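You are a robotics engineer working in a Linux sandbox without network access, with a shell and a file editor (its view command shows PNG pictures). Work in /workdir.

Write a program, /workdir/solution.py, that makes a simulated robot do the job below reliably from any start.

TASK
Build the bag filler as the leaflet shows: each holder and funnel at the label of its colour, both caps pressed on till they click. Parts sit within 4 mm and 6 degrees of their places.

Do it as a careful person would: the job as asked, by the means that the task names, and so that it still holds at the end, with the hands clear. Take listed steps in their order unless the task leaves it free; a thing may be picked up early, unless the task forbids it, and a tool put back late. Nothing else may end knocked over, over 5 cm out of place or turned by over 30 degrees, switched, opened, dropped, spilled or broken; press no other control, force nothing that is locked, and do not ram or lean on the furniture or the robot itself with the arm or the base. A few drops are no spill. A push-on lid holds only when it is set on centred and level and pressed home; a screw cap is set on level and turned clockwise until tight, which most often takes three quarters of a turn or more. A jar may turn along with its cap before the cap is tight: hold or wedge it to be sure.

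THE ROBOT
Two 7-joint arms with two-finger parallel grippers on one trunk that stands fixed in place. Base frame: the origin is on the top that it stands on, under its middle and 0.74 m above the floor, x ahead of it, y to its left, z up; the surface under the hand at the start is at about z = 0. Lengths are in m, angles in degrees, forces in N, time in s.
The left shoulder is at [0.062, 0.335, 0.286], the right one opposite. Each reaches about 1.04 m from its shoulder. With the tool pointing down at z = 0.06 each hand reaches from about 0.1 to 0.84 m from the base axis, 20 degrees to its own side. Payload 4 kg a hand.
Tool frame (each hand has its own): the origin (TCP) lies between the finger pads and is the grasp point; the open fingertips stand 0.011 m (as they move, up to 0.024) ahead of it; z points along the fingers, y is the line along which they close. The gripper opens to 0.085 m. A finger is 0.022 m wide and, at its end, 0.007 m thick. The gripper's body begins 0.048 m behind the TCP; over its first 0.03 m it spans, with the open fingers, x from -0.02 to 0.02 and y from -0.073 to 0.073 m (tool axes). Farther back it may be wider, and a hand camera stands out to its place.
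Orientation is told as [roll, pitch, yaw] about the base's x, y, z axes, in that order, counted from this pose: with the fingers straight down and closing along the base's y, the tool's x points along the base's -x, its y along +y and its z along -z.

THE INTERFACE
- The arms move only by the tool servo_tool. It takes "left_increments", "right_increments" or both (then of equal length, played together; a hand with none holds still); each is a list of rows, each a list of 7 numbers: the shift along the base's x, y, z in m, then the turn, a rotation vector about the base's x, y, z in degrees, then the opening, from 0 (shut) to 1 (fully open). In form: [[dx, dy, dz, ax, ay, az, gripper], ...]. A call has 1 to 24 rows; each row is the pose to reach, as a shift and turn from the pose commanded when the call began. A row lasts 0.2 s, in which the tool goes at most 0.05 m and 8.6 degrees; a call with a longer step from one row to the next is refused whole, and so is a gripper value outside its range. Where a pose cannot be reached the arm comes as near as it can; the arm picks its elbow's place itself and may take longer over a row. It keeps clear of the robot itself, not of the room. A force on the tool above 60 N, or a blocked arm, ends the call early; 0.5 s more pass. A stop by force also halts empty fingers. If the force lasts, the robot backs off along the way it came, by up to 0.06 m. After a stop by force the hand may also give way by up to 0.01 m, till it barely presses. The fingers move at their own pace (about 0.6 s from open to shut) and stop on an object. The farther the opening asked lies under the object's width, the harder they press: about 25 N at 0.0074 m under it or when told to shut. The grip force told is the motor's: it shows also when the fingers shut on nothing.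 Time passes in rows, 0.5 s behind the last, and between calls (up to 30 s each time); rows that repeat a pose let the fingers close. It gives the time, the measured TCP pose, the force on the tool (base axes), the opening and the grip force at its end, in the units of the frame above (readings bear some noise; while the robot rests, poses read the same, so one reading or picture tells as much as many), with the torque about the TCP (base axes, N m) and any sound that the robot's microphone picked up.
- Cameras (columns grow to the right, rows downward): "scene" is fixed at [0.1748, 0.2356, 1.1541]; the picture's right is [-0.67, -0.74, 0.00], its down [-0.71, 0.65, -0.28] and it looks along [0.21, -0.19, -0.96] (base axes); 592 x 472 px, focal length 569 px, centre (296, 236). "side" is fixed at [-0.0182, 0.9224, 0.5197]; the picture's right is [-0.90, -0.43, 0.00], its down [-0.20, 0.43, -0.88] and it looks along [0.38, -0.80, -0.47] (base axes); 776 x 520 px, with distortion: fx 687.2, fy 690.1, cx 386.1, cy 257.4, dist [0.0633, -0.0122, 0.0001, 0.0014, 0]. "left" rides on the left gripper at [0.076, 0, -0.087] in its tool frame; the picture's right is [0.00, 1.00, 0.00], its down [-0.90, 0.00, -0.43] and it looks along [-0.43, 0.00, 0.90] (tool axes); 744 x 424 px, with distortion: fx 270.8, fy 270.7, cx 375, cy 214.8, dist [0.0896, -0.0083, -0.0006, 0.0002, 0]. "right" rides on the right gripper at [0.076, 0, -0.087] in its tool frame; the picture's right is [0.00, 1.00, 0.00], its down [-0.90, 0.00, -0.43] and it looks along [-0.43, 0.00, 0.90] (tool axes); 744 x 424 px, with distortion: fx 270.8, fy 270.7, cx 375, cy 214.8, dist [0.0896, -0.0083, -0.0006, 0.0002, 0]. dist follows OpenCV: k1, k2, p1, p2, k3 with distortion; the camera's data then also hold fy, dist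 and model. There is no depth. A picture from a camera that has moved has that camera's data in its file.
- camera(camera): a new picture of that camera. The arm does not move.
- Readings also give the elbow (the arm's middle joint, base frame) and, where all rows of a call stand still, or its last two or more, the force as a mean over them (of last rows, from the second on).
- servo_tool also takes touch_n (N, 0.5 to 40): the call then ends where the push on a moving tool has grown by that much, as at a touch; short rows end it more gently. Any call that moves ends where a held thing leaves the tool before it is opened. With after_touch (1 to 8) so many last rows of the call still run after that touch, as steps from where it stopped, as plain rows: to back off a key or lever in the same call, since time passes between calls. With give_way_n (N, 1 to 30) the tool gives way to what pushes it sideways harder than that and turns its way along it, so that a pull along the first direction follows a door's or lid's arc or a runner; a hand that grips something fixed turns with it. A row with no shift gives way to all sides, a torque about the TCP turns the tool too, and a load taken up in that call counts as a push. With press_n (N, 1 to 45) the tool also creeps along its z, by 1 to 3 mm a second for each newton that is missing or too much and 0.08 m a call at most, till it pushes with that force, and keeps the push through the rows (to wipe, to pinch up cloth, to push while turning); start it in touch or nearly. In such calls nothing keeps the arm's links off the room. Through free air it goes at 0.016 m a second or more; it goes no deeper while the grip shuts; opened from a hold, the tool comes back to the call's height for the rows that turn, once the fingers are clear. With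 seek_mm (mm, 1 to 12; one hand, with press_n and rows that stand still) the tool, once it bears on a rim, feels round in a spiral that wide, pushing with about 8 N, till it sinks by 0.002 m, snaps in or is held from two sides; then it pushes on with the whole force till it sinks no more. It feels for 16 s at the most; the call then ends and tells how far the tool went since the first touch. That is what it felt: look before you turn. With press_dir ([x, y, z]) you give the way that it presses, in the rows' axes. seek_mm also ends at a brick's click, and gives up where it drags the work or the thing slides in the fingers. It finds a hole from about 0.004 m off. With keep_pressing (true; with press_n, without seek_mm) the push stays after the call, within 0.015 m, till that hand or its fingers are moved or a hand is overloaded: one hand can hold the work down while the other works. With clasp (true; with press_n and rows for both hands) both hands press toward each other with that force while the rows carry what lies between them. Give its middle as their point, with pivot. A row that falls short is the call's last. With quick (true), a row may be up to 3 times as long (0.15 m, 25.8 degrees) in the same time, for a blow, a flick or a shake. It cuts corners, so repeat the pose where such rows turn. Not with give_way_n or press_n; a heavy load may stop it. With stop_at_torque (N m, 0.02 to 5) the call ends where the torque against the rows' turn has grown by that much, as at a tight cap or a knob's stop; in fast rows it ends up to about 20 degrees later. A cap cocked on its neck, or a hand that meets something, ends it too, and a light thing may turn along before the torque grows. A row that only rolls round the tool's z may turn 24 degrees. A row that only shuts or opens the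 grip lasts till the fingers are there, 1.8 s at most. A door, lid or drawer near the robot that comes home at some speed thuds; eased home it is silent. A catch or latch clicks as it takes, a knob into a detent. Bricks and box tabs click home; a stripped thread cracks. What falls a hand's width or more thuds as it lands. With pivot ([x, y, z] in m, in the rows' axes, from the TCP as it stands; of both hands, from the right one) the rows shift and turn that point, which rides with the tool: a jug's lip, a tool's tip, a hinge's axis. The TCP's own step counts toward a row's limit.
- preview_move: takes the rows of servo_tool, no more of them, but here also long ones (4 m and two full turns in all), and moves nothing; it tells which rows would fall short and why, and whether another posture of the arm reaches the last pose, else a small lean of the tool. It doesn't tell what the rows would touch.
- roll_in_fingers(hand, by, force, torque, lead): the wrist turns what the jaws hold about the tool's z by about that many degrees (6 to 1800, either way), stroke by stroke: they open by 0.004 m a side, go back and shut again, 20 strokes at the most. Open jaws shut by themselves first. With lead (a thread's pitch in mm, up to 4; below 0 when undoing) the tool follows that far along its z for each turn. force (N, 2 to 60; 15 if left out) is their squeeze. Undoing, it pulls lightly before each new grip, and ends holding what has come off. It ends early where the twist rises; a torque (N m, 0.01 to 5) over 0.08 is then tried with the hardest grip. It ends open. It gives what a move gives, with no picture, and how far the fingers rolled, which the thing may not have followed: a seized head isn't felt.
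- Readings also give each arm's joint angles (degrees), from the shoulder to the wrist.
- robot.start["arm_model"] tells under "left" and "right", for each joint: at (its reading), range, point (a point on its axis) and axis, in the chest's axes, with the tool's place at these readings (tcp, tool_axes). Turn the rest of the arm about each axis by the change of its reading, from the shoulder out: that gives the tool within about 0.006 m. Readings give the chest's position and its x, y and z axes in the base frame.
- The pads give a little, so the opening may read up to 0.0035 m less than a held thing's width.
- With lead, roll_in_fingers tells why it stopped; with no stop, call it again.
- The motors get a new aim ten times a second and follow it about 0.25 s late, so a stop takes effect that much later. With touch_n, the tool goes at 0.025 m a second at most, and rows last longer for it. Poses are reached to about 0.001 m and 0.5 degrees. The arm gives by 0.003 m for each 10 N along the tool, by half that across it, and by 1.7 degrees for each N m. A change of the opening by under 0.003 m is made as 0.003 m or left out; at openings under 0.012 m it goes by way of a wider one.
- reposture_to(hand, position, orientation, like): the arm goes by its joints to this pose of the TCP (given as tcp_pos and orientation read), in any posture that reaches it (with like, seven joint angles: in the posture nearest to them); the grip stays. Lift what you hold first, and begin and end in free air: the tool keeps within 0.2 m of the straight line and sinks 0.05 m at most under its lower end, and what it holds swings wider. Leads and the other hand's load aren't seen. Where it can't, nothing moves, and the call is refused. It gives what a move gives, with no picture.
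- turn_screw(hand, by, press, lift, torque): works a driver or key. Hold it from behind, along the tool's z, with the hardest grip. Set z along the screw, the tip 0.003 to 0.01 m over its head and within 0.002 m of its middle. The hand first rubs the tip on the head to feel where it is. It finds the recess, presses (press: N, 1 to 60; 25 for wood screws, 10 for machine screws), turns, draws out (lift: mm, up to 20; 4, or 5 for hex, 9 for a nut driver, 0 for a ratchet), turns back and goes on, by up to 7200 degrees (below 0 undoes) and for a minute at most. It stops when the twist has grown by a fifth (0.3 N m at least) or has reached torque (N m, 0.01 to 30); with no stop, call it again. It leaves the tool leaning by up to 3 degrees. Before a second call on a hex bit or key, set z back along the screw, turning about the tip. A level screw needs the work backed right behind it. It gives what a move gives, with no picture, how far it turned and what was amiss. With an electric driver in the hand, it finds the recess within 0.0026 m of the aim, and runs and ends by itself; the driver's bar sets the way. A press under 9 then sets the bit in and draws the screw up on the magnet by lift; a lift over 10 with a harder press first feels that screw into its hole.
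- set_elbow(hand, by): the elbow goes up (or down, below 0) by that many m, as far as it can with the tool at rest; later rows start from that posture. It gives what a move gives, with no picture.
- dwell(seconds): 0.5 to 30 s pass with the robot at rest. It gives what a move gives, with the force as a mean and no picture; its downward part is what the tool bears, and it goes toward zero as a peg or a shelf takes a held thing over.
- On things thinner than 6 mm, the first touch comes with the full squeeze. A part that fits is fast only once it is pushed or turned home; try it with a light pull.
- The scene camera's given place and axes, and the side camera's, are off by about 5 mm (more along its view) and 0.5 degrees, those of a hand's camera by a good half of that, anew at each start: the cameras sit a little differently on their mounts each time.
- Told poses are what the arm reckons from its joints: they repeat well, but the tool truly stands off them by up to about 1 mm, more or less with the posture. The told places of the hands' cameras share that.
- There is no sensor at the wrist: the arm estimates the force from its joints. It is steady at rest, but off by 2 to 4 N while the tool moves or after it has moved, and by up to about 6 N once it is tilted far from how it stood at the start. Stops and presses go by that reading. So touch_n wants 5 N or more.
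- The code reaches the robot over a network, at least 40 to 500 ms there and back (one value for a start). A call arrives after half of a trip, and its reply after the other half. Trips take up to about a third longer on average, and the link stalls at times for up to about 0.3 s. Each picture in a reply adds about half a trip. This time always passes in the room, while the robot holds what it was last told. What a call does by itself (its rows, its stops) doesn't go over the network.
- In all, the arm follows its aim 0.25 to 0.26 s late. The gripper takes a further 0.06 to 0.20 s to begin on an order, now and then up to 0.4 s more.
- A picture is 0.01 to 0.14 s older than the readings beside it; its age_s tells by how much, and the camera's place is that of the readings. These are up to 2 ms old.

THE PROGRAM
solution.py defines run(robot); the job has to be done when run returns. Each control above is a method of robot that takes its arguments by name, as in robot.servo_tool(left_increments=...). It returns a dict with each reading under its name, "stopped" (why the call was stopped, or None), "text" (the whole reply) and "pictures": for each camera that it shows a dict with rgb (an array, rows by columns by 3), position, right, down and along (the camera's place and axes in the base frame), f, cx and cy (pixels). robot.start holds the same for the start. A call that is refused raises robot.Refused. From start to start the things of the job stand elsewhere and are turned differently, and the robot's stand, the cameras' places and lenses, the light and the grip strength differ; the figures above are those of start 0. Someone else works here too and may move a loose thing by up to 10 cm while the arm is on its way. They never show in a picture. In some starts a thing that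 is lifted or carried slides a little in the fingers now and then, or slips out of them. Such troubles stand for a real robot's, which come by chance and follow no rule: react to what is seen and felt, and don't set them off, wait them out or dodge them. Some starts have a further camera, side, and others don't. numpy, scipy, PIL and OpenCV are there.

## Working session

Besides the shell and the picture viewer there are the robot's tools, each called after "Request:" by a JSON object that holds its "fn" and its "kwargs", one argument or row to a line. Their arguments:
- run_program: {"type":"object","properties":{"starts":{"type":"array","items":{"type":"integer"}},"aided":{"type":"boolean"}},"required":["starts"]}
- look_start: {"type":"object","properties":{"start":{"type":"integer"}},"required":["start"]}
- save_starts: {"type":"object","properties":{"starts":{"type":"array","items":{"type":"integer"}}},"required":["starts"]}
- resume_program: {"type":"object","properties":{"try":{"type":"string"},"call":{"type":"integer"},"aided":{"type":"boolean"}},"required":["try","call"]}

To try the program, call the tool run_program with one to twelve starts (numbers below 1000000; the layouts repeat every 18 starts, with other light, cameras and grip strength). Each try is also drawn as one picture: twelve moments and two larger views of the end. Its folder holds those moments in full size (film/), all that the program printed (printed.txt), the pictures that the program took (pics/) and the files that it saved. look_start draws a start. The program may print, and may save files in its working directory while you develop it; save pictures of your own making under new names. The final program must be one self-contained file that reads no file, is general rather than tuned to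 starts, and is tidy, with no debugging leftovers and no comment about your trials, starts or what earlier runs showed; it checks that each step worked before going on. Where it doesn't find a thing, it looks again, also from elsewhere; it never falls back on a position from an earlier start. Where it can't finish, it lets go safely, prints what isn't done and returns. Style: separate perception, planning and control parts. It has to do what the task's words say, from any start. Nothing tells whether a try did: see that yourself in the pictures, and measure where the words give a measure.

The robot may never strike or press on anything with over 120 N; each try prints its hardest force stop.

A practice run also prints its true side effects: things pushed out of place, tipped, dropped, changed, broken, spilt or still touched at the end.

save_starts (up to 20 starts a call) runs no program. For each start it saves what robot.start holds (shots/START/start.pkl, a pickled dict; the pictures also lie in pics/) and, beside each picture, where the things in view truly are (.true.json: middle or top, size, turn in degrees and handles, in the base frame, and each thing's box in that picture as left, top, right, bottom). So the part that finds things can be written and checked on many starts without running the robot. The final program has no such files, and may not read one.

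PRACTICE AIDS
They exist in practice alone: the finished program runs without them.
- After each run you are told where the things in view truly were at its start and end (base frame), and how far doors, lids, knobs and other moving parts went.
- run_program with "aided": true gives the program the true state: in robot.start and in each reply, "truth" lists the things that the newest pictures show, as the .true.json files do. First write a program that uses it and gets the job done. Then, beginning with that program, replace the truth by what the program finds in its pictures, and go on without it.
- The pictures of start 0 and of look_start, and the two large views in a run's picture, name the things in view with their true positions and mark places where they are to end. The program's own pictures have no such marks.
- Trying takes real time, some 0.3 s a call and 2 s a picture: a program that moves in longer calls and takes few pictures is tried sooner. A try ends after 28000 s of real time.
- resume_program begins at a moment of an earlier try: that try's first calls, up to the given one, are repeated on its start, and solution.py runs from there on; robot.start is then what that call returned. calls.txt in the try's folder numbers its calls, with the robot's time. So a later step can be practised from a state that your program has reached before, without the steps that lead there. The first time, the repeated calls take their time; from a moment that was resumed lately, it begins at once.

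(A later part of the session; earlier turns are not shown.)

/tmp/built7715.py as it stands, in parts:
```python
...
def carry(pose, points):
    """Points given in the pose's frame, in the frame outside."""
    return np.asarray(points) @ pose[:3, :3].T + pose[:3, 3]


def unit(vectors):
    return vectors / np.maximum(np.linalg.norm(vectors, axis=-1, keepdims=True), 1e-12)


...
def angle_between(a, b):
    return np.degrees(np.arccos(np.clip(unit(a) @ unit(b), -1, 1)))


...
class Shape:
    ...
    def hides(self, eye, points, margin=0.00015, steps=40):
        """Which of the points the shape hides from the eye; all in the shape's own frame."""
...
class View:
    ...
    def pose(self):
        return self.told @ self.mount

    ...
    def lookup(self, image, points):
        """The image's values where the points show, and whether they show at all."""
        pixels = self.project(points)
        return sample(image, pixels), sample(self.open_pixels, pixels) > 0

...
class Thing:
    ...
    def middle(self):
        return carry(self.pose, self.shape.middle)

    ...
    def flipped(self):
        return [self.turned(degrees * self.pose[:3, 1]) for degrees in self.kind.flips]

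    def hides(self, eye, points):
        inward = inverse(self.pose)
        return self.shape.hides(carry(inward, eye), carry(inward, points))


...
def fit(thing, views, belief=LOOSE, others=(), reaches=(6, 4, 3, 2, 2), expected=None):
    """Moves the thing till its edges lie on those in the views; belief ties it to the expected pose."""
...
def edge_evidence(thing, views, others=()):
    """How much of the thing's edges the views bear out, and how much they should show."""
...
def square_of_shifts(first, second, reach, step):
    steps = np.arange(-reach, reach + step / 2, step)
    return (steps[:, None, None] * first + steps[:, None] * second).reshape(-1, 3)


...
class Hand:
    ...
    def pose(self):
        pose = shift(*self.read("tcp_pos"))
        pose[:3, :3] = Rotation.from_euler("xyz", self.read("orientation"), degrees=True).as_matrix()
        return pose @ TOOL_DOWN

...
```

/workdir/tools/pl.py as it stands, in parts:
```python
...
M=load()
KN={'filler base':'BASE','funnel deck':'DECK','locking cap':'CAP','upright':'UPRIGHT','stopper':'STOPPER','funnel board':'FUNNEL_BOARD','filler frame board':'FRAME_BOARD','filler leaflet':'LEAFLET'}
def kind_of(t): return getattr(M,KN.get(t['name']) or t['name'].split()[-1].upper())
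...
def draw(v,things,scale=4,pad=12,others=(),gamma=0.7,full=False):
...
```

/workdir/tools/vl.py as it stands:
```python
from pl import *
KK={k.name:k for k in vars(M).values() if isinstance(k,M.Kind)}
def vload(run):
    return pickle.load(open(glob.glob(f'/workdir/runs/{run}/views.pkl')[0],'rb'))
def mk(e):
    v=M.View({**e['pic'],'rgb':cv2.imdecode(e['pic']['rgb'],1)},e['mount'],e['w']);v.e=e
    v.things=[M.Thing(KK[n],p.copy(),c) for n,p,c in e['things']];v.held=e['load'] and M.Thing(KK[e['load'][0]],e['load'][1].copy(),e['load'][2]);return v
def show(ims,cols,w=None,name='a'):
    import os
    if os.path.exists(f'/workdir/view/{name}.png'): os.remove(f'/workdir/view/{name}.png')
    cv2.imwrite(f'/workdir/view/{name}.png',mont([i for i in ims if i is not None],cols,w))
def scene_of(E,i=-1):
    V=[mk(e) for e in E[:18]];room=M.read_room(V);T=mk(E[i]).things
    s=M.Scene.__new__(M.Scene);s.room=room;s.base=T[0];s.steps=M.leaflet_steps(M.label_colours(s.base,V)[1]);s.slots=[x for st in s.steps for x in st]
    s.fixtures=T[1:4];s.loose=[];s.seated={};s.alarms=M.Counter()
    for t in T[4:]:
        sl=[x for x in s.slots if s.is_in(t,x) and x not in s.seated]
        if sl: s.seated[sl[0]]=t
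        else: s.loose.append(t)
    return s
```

```bash
cd /workdir; n=$(grep -n "DROPPED cap" runs/019_start6/log.txt | cut -d: -f1); m=$(grep -n "DROPPED funnel" runs/019_start6/log.txt | cut -d: -f1); sed -n "$((n+18)),$((m-20))p" runs/019_start6/log.txt | grep -v "views_from\|lowered" | cut -c1-170; grep -n -B8 "met something" runs/019_start6/log.txt | cut -c1-220
```

```text
   638 LOOK l view 162 _grasp
      followed cap 0.65 moved [-0.4, 0.1, 0.0] 0.0 err[-0.6, 1.8, -0.5] tilt 0.1/0
   639 servo l 2  t1842 [337.4, 318.9, 26.6] F [-0.5, -0.8, 0.7] w 22.7  
   640 servo l 4 {'touch_n': 12.0} t1844 [338.2, 318.7, 38.6] F [-0.8, 0.5, -0.1] w 22.7  
   641 servo l 3  t1846 [337.6, 319.0, 77.0] F [-2.7, -0.2, -0.4] w 22.7  
   642 servo l 15  t1850 [289.3, 246.4, 206.6] F [-1.3, -0.1, -0.8] w 22.7  
   643 LOOK l view 163 _lined_up
      inhand cap 0.78 moved [0.1, -0.3, -0.1] 0.0 err[-0.6, 1.1, -0.6] tilt 0.3/0
      followed deck 0.76 moved [-0.0, 0.2, -0.1] 0.2 err[0.8, 0.9, 0.7] tilt 0.1/0 dyaw -0.1
   644 servo l 3  t1853 [288.1, 247.4, 179.3] F [-0.8, -2.1, 1.2] w 22.7  
   645 LOOK l view 164 _lined_up
      inhand cap 0.75 moved [0.2, -0.5, -0.2] 0.0 err[-0.5, 0.9, -1.0] tilt 0.3/0
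      followed deck 0.81 moved [-0.2, -0.2, -0.1] 0.0 err[0.6, 0.7, 0.6] tilt 0.1/0 dyaw -0.1
   646 servo l 2  t1856 [288.3, 247.6, 179.5] F [-0.6, -2.0, 1.1] w 22.7  
   647 servo l 13 {'touch_n': 6.0} t1859 [288.3, 247.3, 162.3] F [-1.8, 0.2, 1.9] w 22.7 TOUCH 
   648 servo l 2  t1861 [288.3, 247.3, 162.3] F [-1.3, 0.2, 0.8] w 42.8  
   649 servo l 5 {'touch_n': 12.0} t1863 [288.2, 247.0, 181.7] F [-1.7, 0.5, -1.4] w 42.8  
   650 servo l 4  t1864 [288.7, 247.0, 232.3] F [-1.3, 0.1, -0.3] w 42.8  
   651 LOOK l view 165 confirm
      followed cap 0.73 moved [1.2, -0.2, -0.7] 1.5 err[1.6, 0.5, 3.6] tilt 1.5/0
   652 servo l 2  t1867 [289.2, 246.5, 260.5] F [0.3, 0.0, -1.6] w 42.8  
   653 servo l 2  t1868 [289.2, 246.3, 260.4] F [-1.2, -1.2, -1.5] w 0.0  
   654 servo l 5  t1870 [289.6, 246.5, 190.3] F [-0.8, -0.5, 0.7] w 0.0  
   655 servo l 9 {'touch_n': 6.0} t1873 [289.7, 246.6, 178.6] F [-1.7, -1.9, 2.1] w 0.0 TOUCH {'heard': 'snap'}
   656 servo l 10 {'press_n': 24, 'press_dir': [0, 0, -1]} t1876 [290.5, 247.1, 178.1] F [-5.4, -2.4, 23.7] w 0.0  
   657 servo l 4  t1878 [289.2, 246.1, 178.4] F [-1.1, -1.2, 3.5] w 0.0  
   658 servo l 6  t1880 [287.4, 245.7, 259.3] F [-1.9, -2.1, -1.4] w 0.0  
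   659 servo l 2  t1881 [289.5, 246.2, 260.2] F [-3.4, -1.1, -0.2] w 0.0  
PLAN call 659 black cap [0.32  0.547 0.018] -> second cap left grip 0 tilts 0/0 cpu 0 MB 441 real 2017
   660 servo l 6  t1884 [260.9, 389.0, 271.4] F [-1.3, -0.5, -0.8] w 0.0  
   661 repos l 0  t1887 [260.8, 388.6, 270.8] F [-0.8, -1.7, 3.1] w 0.0  
   662 servo l 9  t1890 [320.8, 546.6, 105.2] F [-1.8, -1.6, 1.5] w 0.0  
   663 servo l 2  t1892 [320.6, 546.7, 105.2] F [-1.2, -0.7, 1.5] w 42.8  
   664 LOOK l view 166 take
      followed cap 0.82 moved [0.2, -0.7, -0.0] 0.0 err[0.6, 0.2, -0.5] tilt 0.0/0
   665 servo l 2  t1894 [320.6, 546.7, 105.2] F [-1.3, -0.6, 1.4] w 42.8  
   666 servo l 16 {'touch_n': 6.0} t1898 [320.8, 545.7, 34.8] F [0.3, 0.4, 1.2] w 42.8  
   667 LOOK l view 167 _grasp
      followed cap 0.78 moved [-0.3, -0.8, -0.0] 0.0 err[0.3, -0.6, -0.6] tilt 0.1/0
   668 servo l 2  t1901 [320.8, 545.9, 34.9] F [0.3, 0.2, 0.9] w 22.7  
   669 servo l 5 {'touch_n': 12.0} t1903 [320.4, 546.2, 46.5] F [-1.3, 0.0, -1.0] w 22.7  
   670 servo l 3  t1904 [320.3, 545.3, 75.1] F [-1.0, 0.6, -0.3] w 22.7  
   671 servo l 24  t1911 [409.3, 247.1, 166.9] F [-2.5, -0.7, -1.4] w 22.7  
   672 servo l 5  t1913 [398.7, 235.8, 219.9] F [-2.2, 0.7, -2.1] w 22.7  
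   673 repos l 0  t1916 [399.1, 235.7, 219.3] F [-3.7, 0.5, 0.1] w 22.7  
   674 servo l 19  t1921 [311.1, 20.4, 208.9] F [-0.7, -0.9, -1.7] w 22.7  
   675 repos l 0  t1923 [311.2, 20.5, 208.5] F [-1.9, -0.2, -1.2] w 22.7  
   676 servo l 7  t1925 [292.2, -29.5, 205.9] F [-2.6, 1.4, 1.0] w 22.7  
   677 LOOK l view 168 _lined_up
      inhand cap 0.83 moved [-0.2, 0.1, 0.1] 0.0 err[0.6, 1.3, -0.4] tilt 0.3/0
      followed deck 0.74 moved [0.3, 0.2, 0.0] 0.1 err[0.9, 0.9, 0.6] tilt 0.1/0 dyaw -0.0
   678 servo l 3  t1928 [294.4, -29.5, 179.2] F [-2.5, -0.3, -0.2] w 22.7  
   679 LOOK l view 169 _lined_up
      inhand cap 0.79 moved [0.2, 0.1, -0.0] 0.0 err[0.2, 1.1, -1.3] tilt 0.1/0
      followed deck 0.7 moved [0.0, -0.2, -0.0] 0.2 err[1.0, 0.7, 0.6] tilt 0.1/0 dyaw 0.2
   680 servo l 2  t1930 [294.1, -29.8, 179.5] F [-2.0, -0.8, -0.3] w 22.7  
   681 servo l 13 {'touch_n': 6.0} t1934 [294.2, -30.1, 162.4] F [-1.1, -1.3, 1.3] w 22.7 TOUCH 
   682 servo l 2  t1935 [294.2, -30.1, 162.3] F [-0.9, -1.5, 0.6] w 42.8  
   683 servo l 5 {'touch_n': 12.0} t1937 [294.1, -29.9, 182.3] F [-2.1, -0.5, 0.1] w 42.8  
   684 servo l 4  t1939 [294.0, -30.1, 232.5] F [-1.8, -1.4, -1.0] w 42.8  
   685 LOOK l view 170 confirm
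      followed cap 0.7 moved [-0.3, -0.9, -0.6] 1.5 err[1.6, -0.2, 3.4] tilt 1.5/0
   686 servo l 2  t1942 [293.4, -30.0, 260.3] F [-2.1, -0.6, -0.3] w 42.8  
   687 servo l 2  t1943 [293.4, -30.0, 259.9] F [-2.1, -0.6, -0.2] w 0.0  
   688 servo l 5  t1945 [293.0, -29.6, 189.5] F [-1.4, -1.6, 2.3] w 0.0  
   689 servo l 9 {'touch_n': 6.0} t1948 [294.2, -31.0, 178.3] F [-2.0, 0.2, 2.6] w 0.0 TOUCH {'heard': 'snap'}
   690 servo l 10 {'press_n': 24, 'press_dir': [0, 0, -1]} t1951 [294.8, -32.7, 178.0] F [-6.1, 0.3, 26.2] w 0.0  
   691 servo l 4  t1953 [293.9, -31.3, 178.3] F [-0.7, -0.4, 8.4] w 0.0  
   692 servo l 6  t1955 [291.9, -28.6, 257.4] F [-1.9, -2.9, -0.8] w 0.0  
   693 servo l 2  t1956 [293.8, -29.8, 260.4] F [-1.0, -1.7, 0.8] w 0.0  
PLAN call 693 green funnel [ 0.451 -0.098  0.05 ] -> green funnel right grip 0 tilts 0/0 cpu 0 MB 441 real 2059
   694 servo l 24  t1963 [162.6, 505.9, 269.9] F [-1.5, -1.1, -1.0] w 0.0  
   695 servo r 6  t1966 [367.1, -303.6, 224.7] F [-1.9, -0.1, 0.7] w 72.5  
   696 repos r 0  t1968 [366.1, -304.1, 225.4] F [-1.3, 0.3, -0.7] w 72.5  
   697 servo r 6  t1971 [434.1, -180.7, 171.0] F [-0.4, -2.4, 0.6] w 72.5  
   698 repos r 0  t1973 [434.4, -181.4, 171.1] F [-1.6, -1.0, 0.6] w 72.5  
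   699 servo r 4  t1975 [450.4, -98.1, 161.6] F [-1.2, -2.3, 0.1] w 72.5  
   700 servo r 2  t1976 [450.9, -98.2, 162.1] F [-1.0, -0.4, 0.5] w 78.5  
   701 LOOK r view 171 take
      followed funnel 0.65 moved [0.1, -0.4, -0.0] 0.1 err[0.2, 0.3, -0.2] tilt 0.1/0
   702 servo r 2  t1979 [451.3, -99.4, 161.9] F [-1.5, 0.7, 1.0] w 78.5  
   703 servo r 16 {'touch_n': 6.0} t1983 [451.4, -98.7, 91.3] F [-1.0, 1.0, 1.9] w 78.5  
   704 LOOK r view 172 _grasp
      followed funnel 0.69 moved [-0.2, -0.2, -0.1] 0.1 err[0.1, 0.1, -0.3] tilt 0.2/0
   705 servo r 2  t1986 [451.5, -98.7, 91.7] F [-0.4, 0.5, 1.7] w 58.7  
   706 servo r 4 {'touch_n': 12.0} t1988 [450.9, -98.3, 103.7] F [-0.2, 0.7, -1.9] w 58.7  
   707 servo r 3  t1990 [451.2, -98.9, 131.9] F [-1.8, 0.6, -1.4] w 58.7  
   708 servo r 10  t1994 [378.0, -25.1, 146.8] F [-1.8, -0.1, -0.4] w 58.7  
   709 repos r 0  t1996 [377.6, -25.0, 147.2] F [-0.9, -1.4, -2.2] w 58.7  
   710 servo r 12  t2000 [291.2, 28.4, 244.5] F [0.1, -0.3, 0.6] w 58.7  
   711 LOOK r view 173 _lined_up
      inhand funnel 0.7 moved [0.4, 0.2, -0.2] 0.1 err[0.3, 0.3, -0.7] tilt 0.2/0
      followed deck 0.77 moved [-0.2, -0.0, -0.0] 0.3 err[0.8, 0.6, 0.6] tilt 0.1/0 dyaw -0.1
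   712 servo r 2  t2003 [292.4, 28.8, 224.9] F [-1.4, -0.1, 0.5] w 58.7  
   713 LOOK r view 174 _lined_up
      inhand funnel 0.71 moved [0.3, 0.2, -0.2] 0.1 err[0.5, -0.3, -0.3] tilt 0.3/0
      followed deck 0.77 moved [0.0, -0.1, -0.0] 0.0 err[0.9, 0.5, 0.6] tilt 0.1/0 dyaw -0.2
   714 servo r 2  t2006 [292.5, 28.7, 224.7] F [-1.5, -0.2, 0.4] w 58.7  
   715 servo r 24 {'touch_n': 6.0} t2012 [292.2, 28.9, 179.7] F [-1.9, 0.2, 0.5] w 58.7  
   716 servo r 9 {'touch_n': 6.0} t2014 [292.7, 29.2, 174.0] F [-1.6, -1.1, 1.9] w 58.7 TOUCH 
   717 servo r 2  t2016 [291.7, 29.0, 173.8] F [-1.3, -1.0, 1.2] w 78.8  
   718 servo r 5 {'touch_n': 12.0} t2018 [292.2, 28.4, 193.8] F [-1.7, 0.7, -0.3] w 78.8  
   719 servo r 4  t2019 [292.5, 29.1, 244.1] F [-1.6, -0.4, -0.6] w 78.8  
   720 LOOK r view 175 confirm
      followed funnel 0.67 moved [0.4, 0.8, -0.7] 0.3 err[0.4, 0.3, -0.4] tilt 0.3/0
      followed upright 0.0 moved [0.2, 1.4, -0.0] 3.2 err[0.6, 2.2, 0.6] tilt 0.1/0 dyaw -3.5
NOTICE [('upright', [0.292, -0.029, 0.077], 'err[0.5, 0.8, 0.6] tilt 0.1/0 dyaw -0.3')]
   721 servo r 6  t2023 [334.4, -123.3, 250.5] F [-1.1, 1.2, 0.7] w 78.8  
   722 repos r 0  t2026 [335.8, -122.7, 251.4] F [-1.6, -0.7, -0.2] w 78.8  
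   723 servo r 6  t2028 [311.8, -268.3, 267.2] F [-0.9, 1.0, -0.6] w 78.8  
   724 repos r 0  t2030 [311.8, -267.9, 268.2] F [-1.2, 0.4, 0.0] w 78.8  
   725 servo r 5  t2032 [275.1, -357.3, 271.1] F [-1.4, 1.4, -0.4] w 78.8  
   726 repos r 0  t2035 [275.2, -357.9, 270.9] F [-1.5, 0.1, 0.0] w 78.8  
   727 servo r 3  t2037 [257.0, -381.3, 270.3] F [0.9, 1.2, 0.9] w 78.8  
   728 servo l 24  t2043 [260.2, 181.6, 261.5] F [-0.7, -0.1, 0.6] w 0.0  
   729 servo l 7  t2045 [285.4, 96.8, 259.0] F [-1.9, -0.5, 2.6] w 0.0  
   731 servo l 20  t2051 [303.9, 107.7, 258.6] F [-1.9, 0.1, 1.2] w 0.0  
   733 servo l 15  t2056 [163.6, 506.0, 269.7] F [-1.0, -3.1, 0.8] w 0.0  
   734 repos l 0  t2058 [163.5, 506.0, 269.9] F [-1.4, -1.4, 0.8] w 0.0  
   735 servo r 18  t2063 [303.2, 107.2, 258.4] F [-0.2, -0.3, 1.3] w 78.8  
   737 servo r 13  t2068 [295.2, 115.1, 251.5] F [-0.6, 0.1, 1.3] w 78.8  
   738 repos r 0  t2071 [294.8, 115.6, 251.9] F [-1.1, 0.0, -1.2] w 78.8  
374-   331 servo r 19  t968 [308.8, 28.6, 151.1] F [-2.4, -3.0, 2.5] w 52.0  
375-   332 LOOK r view 88 _lined_up
376-      inhand holder 0.53 moved [0.1, -0.1, -0.0] 0.0 err[-0.9, 0.3, 0.2] tilt 0.3/2 dyaw -0.3
377-      followed base 0.73 moved [-1.1, -0.0, -0.0] 0.1 err[-0.9, 0.6, 1.1] tilt 0.1/0 dyaw -0.3
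378-   333 servo r 5  t972 [317.9, 31.6, 86.9] F [10.9, 1.7, 24.2] w 52.0  
379-   334 servo r 2  t973 [316.6, 31.1, 85.8] F [25.7, 4.1, 43.3] w 52.5  
380-   335 servo r 2  t974 [315.6, 30.6, 85.1] F [-0.1, -2.8, 5.0] w 54.0 the force on the tool passed its limit at 67 N (the readings are from after the stop) 
381-   336 servo r 2  t976 [315.8, 30.7, 85.1] F [-1.3, -2.1, 2.8] w 54.0  
382:SETBACK the right arm has met something
```

```bash
cd /workdir; sed -n 355,373p runs/019_start6/log.txt | cut -c1-170; n=$(grep -n "DROPPED funnel" runs/019_start6/log.txt | cut -d: -f1); m=$(grep -n "yellow funnel would not" runs/019_start6/log.txt | cut -d: -f1); sed -n "$((n+18)),$((m+14))p" runs/019_start6/log.txt | grep -v "views_from\|lowered" | cut -c1-170; cd tools;cat > t_b.py <<'E'
from vl import *
E=vload('019_start6')
ims=[]
for i in (87,88,89):
    v=mk(E[i]);ims.append(draw(v,[t for t in v.things if t.kind is M.HOLDER]+([v.held] if v.held else []),1,full=True,gamma=0.8))
E=vload('019_start8')
v=mk(E[40]);ims.append(draw(v,[],1,full=True,gamma=0.6))
E=vload('019_start17')
for i,e in enumerate(E[:50]): print(i,e['tag'],e['hand'],e['tool'][:3,3].round(3)) if i>23 else 0
show(ims,2)
E
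export OMP_NUM_THREADS=1; python3 t_b.py
```

```text
   315 repos l 0  t928 [175.2, 498.0, 258.4] F [-1.3, -0.1, -0.4] w 28.0  
   316 servo l 4  t929 [163.2, 505.9, 270.0] F [0.1, -1.2, 0.3] w 28.0  
   317 servo r 24  t935 [226.4, -341.4, 131.3] F [-0.7, -1.4, 1.8] w 28.0  
   318 servo r 11  t938 [209.8, -292.9, 106.4] F [-0.9, -1.4, 0.3] w 28.0  
   319 servo r 2  t940 [209.9, -293.0, 106.4] F [-0.9, -1.5, 0.1] w 72.5  
   320 LOOK r view 86 take
      followed holder 0.6 moved [-0.5, 0.3, 0.0] 0.3 err[0.1, 0.4, -0.4] tilt 11.0/10 dyaw -1.2
   321 servo r 2  t943 [209.9, -293.1, 106.4] F [-2.4, -1.3, 0.4] w 72.5  
   322 servo r 16 {'touch_n': 6.0} t947 [180.2, -262.5, 50.8] F [-1.1, 0.4, 0.6] w 72.5  
   323 LOOK r view 87 _grasp
      followed holder 0.65 moved [-0.1, 0.1, 0.0] 0.9 err[0.0, 0.5, -0.4] tilt 11.2/10 dyaw -0.3
   324 servo r 2  t950 [180.4, -262.5, 50.8] F [-1.3, 0.2, 0.9] w 52.5  
   325 servo r 5 {'touch_n': 12.0} t952 [180.4, -262.8, 62.9] F [-3.3, 0.0, -1.2] w 52.5  
   326 servo r 4  t953 [180.4, -261.8, 120.9] F [-1.6, -1.2, -1.0] w 52.5  
      lowered mean z 199 -> 158 27 47
   327 servo r 5  t957 [203.3, -217.4, 118.5] F [-1.6, -1.7, 2.0] w 52.5  
   328 repos r 0  t958 [203.4, -217.8, 118.6] F [-1.6, -1.2, 0.9] w 52.5  
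   329 servo r 9  t961 [219.4, -161.5, 215.1] F [-1.8, -1.5, 0.2] w 52.0  
   330 repos r 0  t963 [219.0, -161.8, 214.6] F [-2.5, -1.4, 1.4] w 52.0  
   768 repos r 0  t2159 [257.3, -93.0, 132.4] F [-0.9, -0.9, 0.6] w 50.0  
   769 servo r 9  t2162 [275.3, -84.5, 142.1] F [-1.7, -0.2, 1.3] w 50.0  
   770 repos r 0  t2164 [275.6, -84.5, 142.1] F [-0.7, -1.0, 1.9] w 50.0  
   771 servo r 2  t2166 [276.2, -82.9, 143.3] F [-1.7, -1.3, 0.3] w 50.0  
   773 servo r 17  t2172 [232.0, -74.4, 172.4] F [-0.1, -1.1, -0.6] w 50.0  
IDENT funnel True 4 views [ 0.276 -0.075  0.044] sup 0.60 err[0.5, -0.1, -2.0] tilt 15.9/16 cpu 2
REVISE 7 views cpu 1 gone [] new [] missing []
PLAN call 774 red funnel [ 0.468 -0.242  0.05 ] -> red funnel right grip 0 tilts 0/0 cpu 0 MB 441 real 2185
   775 servo r 24  t2181 [373.7, -190.1, 143.9] F [-0.7, 0.2, 1.6] w 50.0  
   776 servo r 9  t2184 [467.9, -241.9, 162.1] F [-2.7, 1.6, 0.1] w 50.0  
   777 servo r 2  t2186 [468.0, -241.9, 162.1] F [-2.8, 1.4, 0.1] w 78.0  
   778 LOOK r view 189 take
      followed funnel 0.65 moved [-0.0, 0.2, -0.0] 0.1 err[0.3, 0.5, -0.2] tilt 0.1/0
   779 servo r 2  t2188 [468.0, -241.9, 162.1] F [-2.5, 1.6, 0.1] w 78.0  
   780 servo r 16 {'touch_n': 6.0} t2192 [468.3, -241.4, 91.1] F [-0.8, 0.4, 1.4] w 78.0  
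   781 LOOK r view 190 _grasp
      followed funnel 0.73 moved [-0.1, -0.2, -0.1] 0.1 err[0.3, 0.3, -0.4] tilt 0.1/0
   782 servo r 2  t2195 [468.7, -241.4, 91.6] F [-1.5, 0.6, -0.3] w 58.5  
   783 servo r 4 {'touch_n': 12.0} t2197 [468.2, -241.3, 103.3] F [-1.4, -0.3, -1.9] w 58.5  
   784 servo r 3  t2198 [468.5, -241.9, 131.8] F [-1.6, -0.3, -1.2] w 58.5  
   785 servo r 24  t2205 [395.8, 87.4, 135.1] F [-0.2, -0.6, -0.3] w 58.5  
   786 servo r 14  t2208 [289.3, 188.4, 244.6] F [-0.7, -0.3, 0.2] w 58.5  
   787 LOOK r view 191 _lined_up
      inhand funnel 0.65 moved [0.1, -0.1, 0.0] 0.1 err[0.1, -0.2, -0.3] tilt 0.1/0
      followed deck 0.67 moved [0.1, -0.1, 0.0] 0.0 err[-0.1, 0.4, 0.6] tilt 0.1/0 dyaw -0.1
   788 servo r 3  t2212 [289.3, 189.5, 224.3] F [-1.7, -0.4, 1.3] w 58.5  
   789 LOOK r view 192 _lined_up
      inhand funnel 0.68 moved [-0.0, 0.1, -0.0] 0.1 err[-0.0, 0.1, -0.7] tilt 0.1/0
      followed deck 0.68 moved [-0.2, 0.3, 0.0] 0.0 err[-0.2, 0.7, 0.6] tilt 0.1/0 dyaw -0.1
   790 servo r 2  t2215 [289.3, 189.5, 224.5] F [-1.6, -0.4, 1.3] w 58.5  
   791 servo r 24 {'touch_n': 6.0} t2221 [290.3, 188.9, 178.7] F [-1.3, 0.5, 0.7] w 58.5  
   792 servo r 8 {'touch_n': 6.0} t2223 [290.5, 189.7, 174.0] F [-0.7, -0.2, 2.1] w 58.5 TOUCH 
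   793 servo r 2  t2224 [290.6, 189.8, 173.9] F [-0.6, 0.0, 1.4] w 78.5  
   794 servo r 5 {'touch_n': 12.0} t2226 [289.8, 189.0, 193.6] F [-0.7, -0.7, -2.2] w 78.5  
   795 servo r 4  t2228 [290.2, 189.3, 244.4] F [-0.2, -0.3, -0.4] w 78.5  
   796 LOOK r view 193 confirm
      followed funnel 0.67 moved [0.6, 0.9, -1.0] 0.1 err[0.1, 0.6, -0.5] tilt 0.1/0
PLAN call 796 yellow funnel [ 0.276 -0.075  0.044] -> yellow funnel left grip 0 tilts 3/15 cpu 1 MB 441 real 2217
   797 servo r 5  t2233 [295.2, 73.3, 265.5] F [-1.3, 0.1, 1.0] w 78.5  
   798 repos r 0  t2235 [295.8, 73.0, 265.4] F [-1.9, 1.0, 0.4] w 78.5  
   799 servo r 5  t2237 [289.7, -34.2, 294.5] F [-0.3, 1.1, 2.2] w 78.5  
   800 repos r 0  t2240 [289.6, -34.5, 293.7] F [-1.3, -0.3, 0.4] w 78.5  
   801 servo r 13  t2244 [257.0, -381.1, 270.2] F [-0.9, 1.7, 1.2] w 78.5  
   802 servo l 8  t2246 [309.6, 429.4, 251.8] F [-2.8, -0.5, -0.9] w 0.0  
   803 repos l 0  t2249 [309.1, 429.7, 251.8] F [-2.3, -0.5, -0.8] w 0.0  
   804 servo l 6  t2251 [385.7, 306.3, 229.8] F [-0.3, 0.0, -1.5] w 0.0  
   805 repos l 0  t2254 [385.9, 306.6, 229.6] F [-3.2, -1.6, -0.2] w 0.0  
   806 servo l 7  t2256 [400.7, 147.4, 206.3] F [-2.0, 0.0, -0.2] w 0.0  
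   807 repos l 0  t2259 [401.0, 147.5, 206.4] F [-2.6, -0.2, 0.6] w 0.0  
   808 servo l 9  t2261 [299.3, -70.7, 193.1] F [-1.7, 0.5, -1.0] w 0.0  
   809 repos l 0  t2264 [298.8, -70.3, 192.7] F [-1.4, 1.7, -1.4] w 0.0  
   810 servo l 4  t2266 [270.7, -64.2, 164.9] F [-2.6, -2.1, 0.4] w 0.0  
   811 servo l 2  t2268 [270.8, -64.4, 165.0] F [-2.5, -1.9, 0.3] w 78.8  
   812 LOOK l view 194 take
      followed funnel 0.63 moved [1.1, 0.5, 0.0] 0.1 err[1.6, 1.3, -2.0] tilt 15.9/16
   813 servo l 2  t2270 [272.3, -64.1, 165.0] F [-1.8, -1.7, -0.1] w 78.8  
   814 servo l 18 {'touch_n': 6.0} t2275 [276.1, -65.4, 84.8] F [-2.5, -1.8, 0.7] w 78.8  
   815 LOOK l view 195 _grasp
      followed funnel 0.49 moved [0.0, 0.1, 0.0] 0.1 err[1.6, 1.4, -1.9] tilt 15.8/16
   816 servo l 2  t2278 [276.3, -65.3, 84.8] F [-2.4, -1.4, 0.7] w 58.7  
   817 servo l 4 {'touch_n': 12.0} t2280 [275.8, -65.2, 96.6] F [-1.9, -2.4, -1.5] w 58.7  
   818 servo l 8  t2282 [275.9, -65.4, 225.0] F [-1.1, -1.3, -2.0] w 58.7  
   819 servo l 19  t2288 [292.4, 107.4, 244.2] F [-1.1, -0.7, 1.6] w 58.7  
   820 LOOK l view 196 _lined_up
      inhand funnel 0.42 moved [-0.0, 0.1, 0.1] 0.1 err[-0.2, 2.1, -1.4] tilt 0.2/0
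      followed deck 0.44 moved [-0.7, 5.3, 0.0] 0.2 err[-0.9, 0.0, -9.4] tilt 0.1/4 dyaw -0.3
   821 servo l 3  t2291 [291.9, 112.1, 223.7] F [-1.7, -0.6, 2.6] w 58.7  
   822 LOOK l view 197 _lined_up
      inhand funnel 0.44 moved [-0.0, 0.1, 0.1] 0.1 err[-0.6, 1.9, -1.9] tilt 0.2/0
      followed deck 0.44 moved [0.1, -0.4, -0.0] 0.1 err[-0.8, -0.4, -9.4] tilt 0.1/4 dyaw -0.4
   823 servo l 2  t2295 [291.8, 112.2, 223.8] F [-1.8, -0.6, 2.5] w 58.7  
   824 servo l 24 {'touch_n': 6.0} t2300 [291.9, 112.3, 183.1] F [0.2, -2.1, 3.8] w 58.7 TOUCH 
   825 servo l 10 {'press_n': 9, 'press_dir': [0, 0, -1], 'seek_mm': 3} t2318 [294.5, 111.7, 182.6] F [-6.0, -0.2, 10.2] w 58.7  {'the left tool went since the first touc
   826 servo l 2  t2319 [295.0, 111.7, 183.1] F [-3.1, -1.7, 2.6] w 58.7  
   827 servo l 12 {'touch_n': 12.0} t2323 [294.5, 111.4, 223.6] F [-1.1, -0.7, -0.1] w 58.7  
   828 servo l 2  t2324 [292.4, 111.7, 224.3] F [0.4, -0.1, -0.9] w 58.7  
   829 LOOK l view 198 _lined_up
      inhand funnel 0.45 moved [-0.1, 0.1, 0.1] 0.0 err[-0.9, 2.4, -2.3] tilt 0.6/3
      followed deck 0.4 moved [-0.0, 0.1, -0.0] 0.1 err[-0.8, 0.7, -9.4] tilt 0.1/4 dyaw -0.5
      followed base 0.72 moved [-0.3, -0.3, -0.0] 0.0 err[0.4, 0.5, 1.8] tilt 0.1/0 dyaw -0.3
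   830 servo l 2  t2328 [291.7, 106.1, 223.9] F [-0.9, 1.5, 1.1] w 58.7  
   831 servo l 24 {'touch_n': 6.0} t2333 [292.2, 106.8, 183.1] F [-2.3, -1.4, 3.1] w 58.7 TOUCH 
   832 servo l 10 {'press_n': 9, 'press_dir': [0, 0, -1], 'seek_mm': 5} t2351 [286.8, 105.3, 183.1] F [1.2, -1.4, 9.2] w 58.7  {'the left tool went since the first touch'
   833 servo l 2  t2352 [286.0, 104.9, 183.4] F [-0.6, -1.5, 3.3] w 58.7  
   834 servo l 12 {'touch_n': 12.0} t2355 [285.5, 105.1, 224.5] F [-0.1, -0.7, -0.3] w 58.7  
   835 servo l 2  t2357 [291.4, 106.2, 224.0] F [-2.3, -1.3, 3.2] w 58.7  
   836 LOOK l view 199 _lined_up
      inhand funnel 0.47 moved [-0.0, 0.1, 0.1] 0.0 err[-1.4, 2.1, -2.6] tilt 0.4/2
      followed deck 0.41 moved [-0.0, 0.3, 0.0] 0.1 err[-1.2, 4.6, -9.4] tilt 0.1/4 dyaw -0.3
      followed base 0.76 moved [0.0, -0.2, -0.0] 0.1 err[0.4, 0.3, 1.8] tilt 0.1/0 dyaw -0.2
   837 servo l 2  t2360 [291.4, 106.1, 224.0] F [-2.3, -1.3, 3.2] w 58.7  
   838 servo l 24 {'touch_n': 6.0} t2366 [291.3, 106.6, 182.8] F [-1.0, -1.6, 3.9] w 58.7 TOUCH 
   839 servo l 10 {'press_n': 9, 'press_dir': [0, 0, -1], 'seek_mm': 5} t2383 [286.1, 107.1, 182.7] F [0.0, -2.4, 11.2] w 58.7  {'the left tool went since the first touch
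   840 servo l 3  t2385 [284.7, 106.3, 183.1] F [-0.1, -2.5, 3.3] w 58.7  
   841 servo l 12 {'touch_n': 12.0} t2388 [284.4, 106.2, 224.9] F [-2.5, -1.0, -0.5] w 58.7  
SETBACK the yellow funnel would not go in
   842 servo l 7 {'touch_n': 12.0} t2390 [284.6, 105.4, 254.9] F [-1.4, -1.8, -0.3] w 58.7  
   843 servo l 21  t2397 [275.3, -66.4, 224.6] F [-2.8, 0.8, 0.1] w 58.7  
   844 LOOK l view 200 _lined_up
      inhand funnel 0.42 moved [-0.1, 0.1, 0.0] 0.0 err[1.8, 2.4, -3.1] tilt 15.8/19
   845 servo l 8  t2401 [275.5, -66.3, 91.1] F [-1.5, -2.5, 1.6] w 58.7  
   846 servo l 10 {'touch_n': 6.0} t2403 [275.6, -66.1, 91.0] F [-1.5, -1.0, 1.5] w 58.7 TOUCH 
   847 servo l 2  t2405 [275.6, -66.0, 91.0] F [-1.0, -1.0, 1.2] w 78.8  
   848 servo l 6 {'touch_n': 12.0} t2407 [273.8, -65.7, 110.6] F [-1.5, 0.4, -1.1] w 78.8  
   849 servo l 4  t2408 [271.4, -64.4, 160.7] F [-1.9, 0.2, 0.0] w 78.8  
   850 LOOK l view 201 put
      followed funnel 0.56 moved [-0.1, -0.4, 0.0] 0.1 err[1.5, 1.0, -1.9] tilt 15.8/16
   851 servo l 10  t2413 [374.9, 129.1, 227.7] F [-2.7, -2.1, -0.4] w 78.8  
   852 repos l 0  t2416 [374.5, 128.6, 227.2] F [-4.3, -1.7, -1.5] w 78.8  
24 views_from right [ 0.245 -0.205  0.13 ]
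25 views_from right [ 0.22  -0.224  0.106]
26 views_from right [ 0.238 -0.238  0.133]
27 views_from right [ 0.265 -0.239  0.13 ]
28 take left [ 0.203 -0.145  0.131]
29 _grasp left [ 0.202 -0.146  0.061]
30 _lined_up left [0.387 0.107 0.111]
31 _lined_up left [0.387 0.107 0.086]
32 confirm left [0.387 0.107 0.142]
33 take left [ 0.24  -0.23   0.129]
34 _grasp left [ 0.239 -0.23   0.06 ]
35 _lined_up left [0.416 0.032 0.109]
36 _lined_up left [0.415 0.032 0.084]
37 confirm left [0.415 0.032 0.14 ]
38 take right [ 0.234 -0.321  0.134]
39 _grasp right [ 0.219 -0.313  0.066]
40 views_from right [ 0.238 -0.267  0.09 ]
41 views_from right [ 0.21  -0.308  0.109]
42 views_from right [ 0.21  -0.31   0.109]
43 views_from right [ 0.248 -0.343  0.09 ]
44 take right [ 0.256 -0.224  0.129]
45 _grasp right [ 0.218 -0.294  0.052]
46 _lined_up right [ 0.28  -0.019  0.075]
47 put right [0.244 0.016 0.087]
48 views_from right [ 0.288 -0.011  0.09 ]
49 views_from right [ 0.271 -0.035  0.09 ]
```

View /workdir/view/a.png

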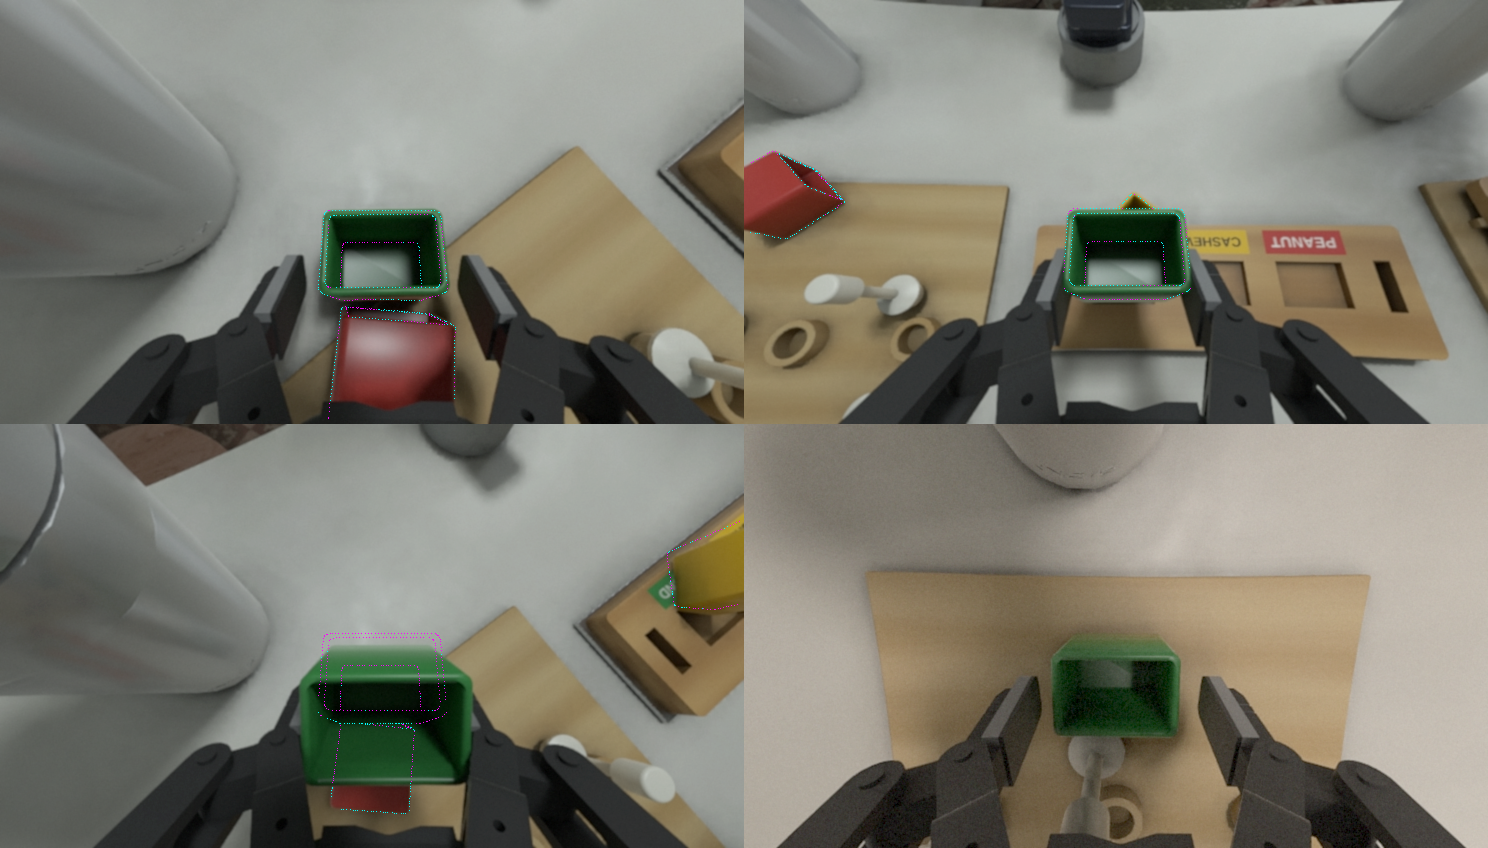

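```bash
cd /workdir/tools;cat > t_b.py <<'E'
from vl import *
ims=[]
def rep(t,V,o):
    for x in [t]+[M.fit(r,V,M.RESTING,o) for r in t.flipped()]:
        e,p=M.edge_evidence(x,V,o);print('   ',round(M.angle_between(x.pose[:3,2],M.Z)),round(e),round(p),round(e-0.35*p),round(e-0.5*p))
E=vload('019_start8')
v=mk(E[40]);t=[t for t in v.things if t.kind is M.HOLDER and t.colour=='green'][0];o=[x for x in v.things if x is not t];t=M.fit(t,[v],M.RESTING,o)
rep(t,[v],o);ims.append(draw(v,[t],420,gamma=0.6))
E=vload('019_start17')
V=[mk(E[i]) for i in range(39,44)];t=[t for t in V[0].things if t.kind is M.HOLDER and t.colour=='red'][0];o=[x for x in V[0].things if x is not t];t=M.fit(t,V,M.RESTING,o)
for v in V: print('v');rep(t,[v],o);ims.append(draw(v,[t],420,gamma=0.6))
show(ims,3)
E
export OMP_NUM_THREADS=1; python3 t_b.py
```

```text
    0 99 181 36 9
    90 67 139 18 -2
    180 78 141 28 7
    90 91 139 43 22
v
    0 104 185 39 11
    90 78 155 24 1
    180 106 148 54 32
    90 73 183 9 -19
v
    0 74 158 19 -5
    90 59 119 18 0
    180 65 121 23 4
    90 59 122 16 -2
v
    0 100 176 39 12
    90 86 142 36 15
    180 85 140 36 15
    90 91 177 30 3
v
    0 86 186 21 -7
    90 60 140 11 -10
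    180 104 142 54 33
    90 56 140 7 -14
v
    0 85 158 30 6
    90 67 124 24 5
    180 70 122 28 9
    90 67 122 25 6
```

View /workdir/view/a.png

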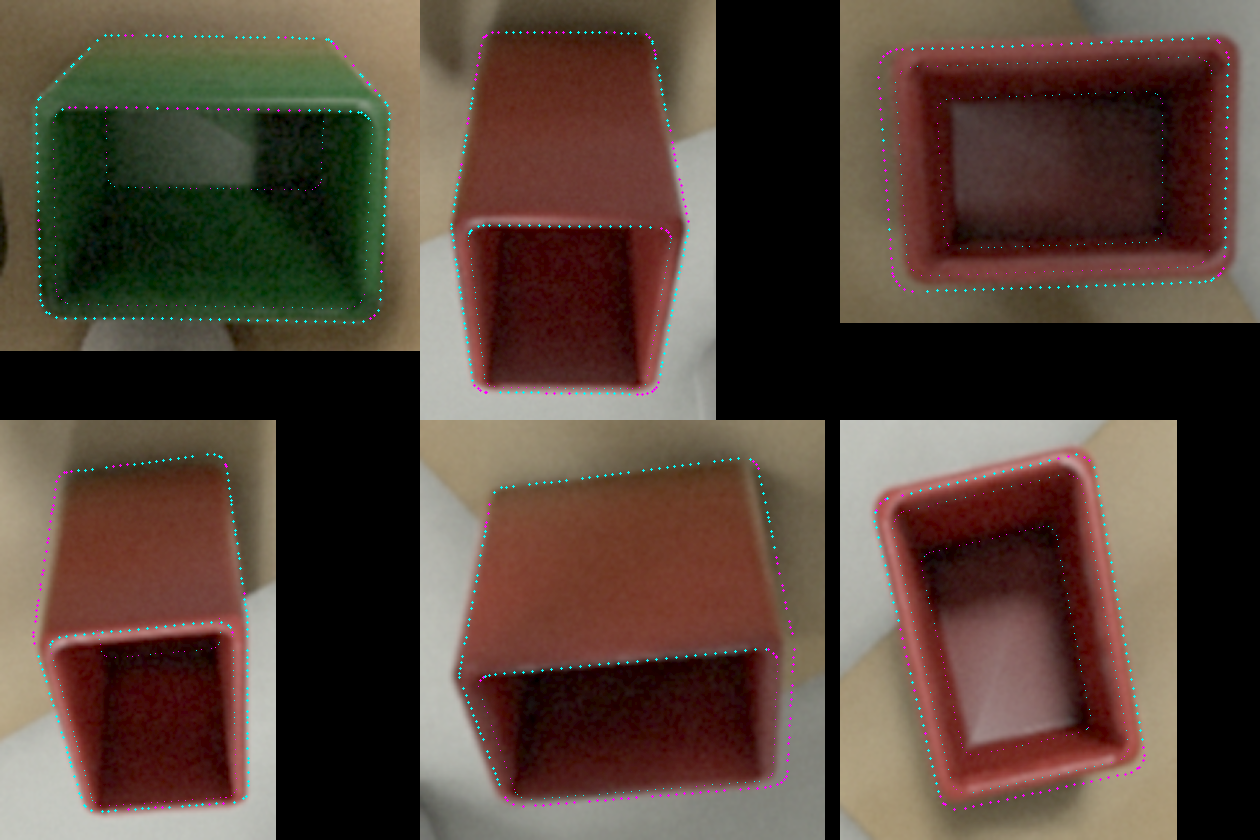

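```bash
cd /workdir/tools;cat > t_mouth.py <<'E'
from vl import *
import os
R=[];C=[]
G=M.square_of_shifts(1.5*M.X,M.Y,0.0155,0.0022)+0.052*M.Z
for run in sorted(os.listdir('/workdir/runs')):
    if not os.path.exists(f'/workdir/runs/{run}/views.pkl') or run<'015': continue
    E=vload(run)
    for i in range(24,len(E)):
        if not any(n in('holder','cap') and np.linalg.norm(p[:3,3]-E[i]['tool'][:3,3])<0.16 for n,p,c in E[i]['things']): continue
        if E[i]['tag'] not in('take','_grasp','views_from','put'): continue
        v=mk(E[i])
        for t in v.things:
            if t.kind not in(M.HOLDER,M.CAP) or np.linalg.norm(t.middle-v.eye)>0.24 or t.middle[2]>0.1: continue
            tr=[x for x in E[i]['truth'] or [] if kind_of(x) is t.kind and np.linalg.norm(x['centre']-t.middle)<0.004] if E[i]['truth'] and all(x['name'] in KN or x['name'].split()[-1] in('holder','funnel') for x in E[i]['truth']) else [x for x in E[i]['truth'] or [] if x['name'].split()[-1]==t.kind.name and np.linalg.norm(x['centre']-t.middle)<0.004]
            if not tr: continue
            o=[x for x in v.things if x is not t and x.kind not in M.BOARDS]
            if t.kind is M.CAP:
                C.append((run,i,t.pose,tr[0]['tilt'],tr[0]['centre']));continue
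            if abs(M.angle_between(t.pose[:3,2],M.Z)-tr[0]['tilt'])>6: continue
            for k,h in enumerate([t]+t.flipped()):
                pts=M.carry(h.pose,G);c=M.unit(v.eye-pts.mean(0))@h.pose[:3,2]
                if c<0.25: continue
                val,sh=v.lookup(v.colours,pts)
                for x in o: sh&=~x.hides(v.eye,pts)
                if sh.mean()<0.5: continue
                l=np.log(val[sh]+8);m=l[:,1 if t.colour=='green' else 0]
                R.append((k,c,m.std(),np.subtract(*np.quantile(m,(.9,.1))),np.subtract(*np.quantile(np.log(val[sh].max(1)+8),(.9,.1))),tr[0]['tilt'],t.colour,run,i))
    del E
pickle.dump((R,C),open('/tmp/mouth.pkl','wb'))
A=np.array([r[:6] for r in R])
for lo,hi in((.25,.45),(.45,.7),(.7,1.1)):
  for st in (1,0):
    for k in(1,0):
        a=A[((A[:,0]==0)==k)&(A[:,1]>lo)&(A[:,1]<=hi)&((A[:,5]<20)==st)]
        if len(a): print(lo,'stand' if st else 'other','mouth' if k else 'plain',len(a),'std',np.quantile(a[:,2],[0,.02,.1,.5,.9,.98,1]).round(2),'rng',np.quantile(a[:,3],[0,.02,.1,.5,.9,.98,1]).round(2))
print(len(C),M.Counter((c[0],round(c[3]/30)*30) for c in C if c[3]>20))
E
export OMP_NUM_THREADS=1; time python3 t_mouth.py
```

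```text
0.25 stand mouth 27 std [0.19 0.19 0.22 0.4  0.49 0.56 0.59] rng [0.49 0.5  0.57 1.06 1.36 1.54 1.63]
0.25 stand plain 130 std [0.04 0.05 0.09 0.17 0.3  0.32 0.37] rng [0.1  0.13 0.22 0.41 0.77 0.86 0.95]
0.25 other mouth 33 std [0.08 0.09 0.22 0.33 0.37 0.39 0.41] rng [0.19 0.21 0.52 0.85 1.03 1.1  1.14]
0.25 other plain 35 std [0.06 0.06 0.07 0.21 0.26 0.34 0.4 ] rng [0.13 0.13 0.16 0.4  0.68 0.93 0.99]
0.45 stand mouth 130 std [0.18 0.21 0.32 0.48 0.57 0.64 0.71] rng [0.39 0.54 0.76 1.25 1.5  1.78 2.08]
0.45 stand plain 92 std [0.11 0.11 0.13 0.2  0.28 0.36 0.39] rng [0.2  0.23 0.3  0.49 0.76 0.89 1.08]
0.45 other mouth 8 std [0.27 0.29 0.35 0.49 0.65 0.75 0.78] rng [0.63 0.68 0.89 1.25 1.76 2.12 2.2 ]
0.45 other plain 8 std [0.1  0.1  0.11 0.15 0.21 0.26 0.27] rng [0.11 0.12 0.15 0.36 0.52 0.69 0.73]
0.7 stand mouth 258 std [0.22 0.26 0.4  0.52 0.62 0.68 0.77] rng [0.54 0.68 0.99 1.36 1.69 1.87 2.02]
0.7 stand plain 24 std [0.09 0.1  0.1  0.16 0.24 0.33 0.38] rng [0.19 0.2  0.22 0.39 0.65 0.86 1.  ]
0.7 other mouth 17 std [0.34 0.34 0.36 0.41 0.56 0.58 0.59] rng [0.88 0.88 0.9  1.1  1.48 1.57 1.58]
0.7 other plain 10 std [0.06 0.06 0.07 0.15 0.26 0.29 0.3 ] rng [0.13 0.14 0.18 0.39 0.67 0.73 0.75]
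248 Counter({('019_start8', 180): 40, ('018_start7', 90): 8, ('016_start2', 30): 7, ('015_start1', 90): 6, ('015_start2', 30): 5})
real	0m25.853s
user	0m20.831s
sys	0m4.816s
```

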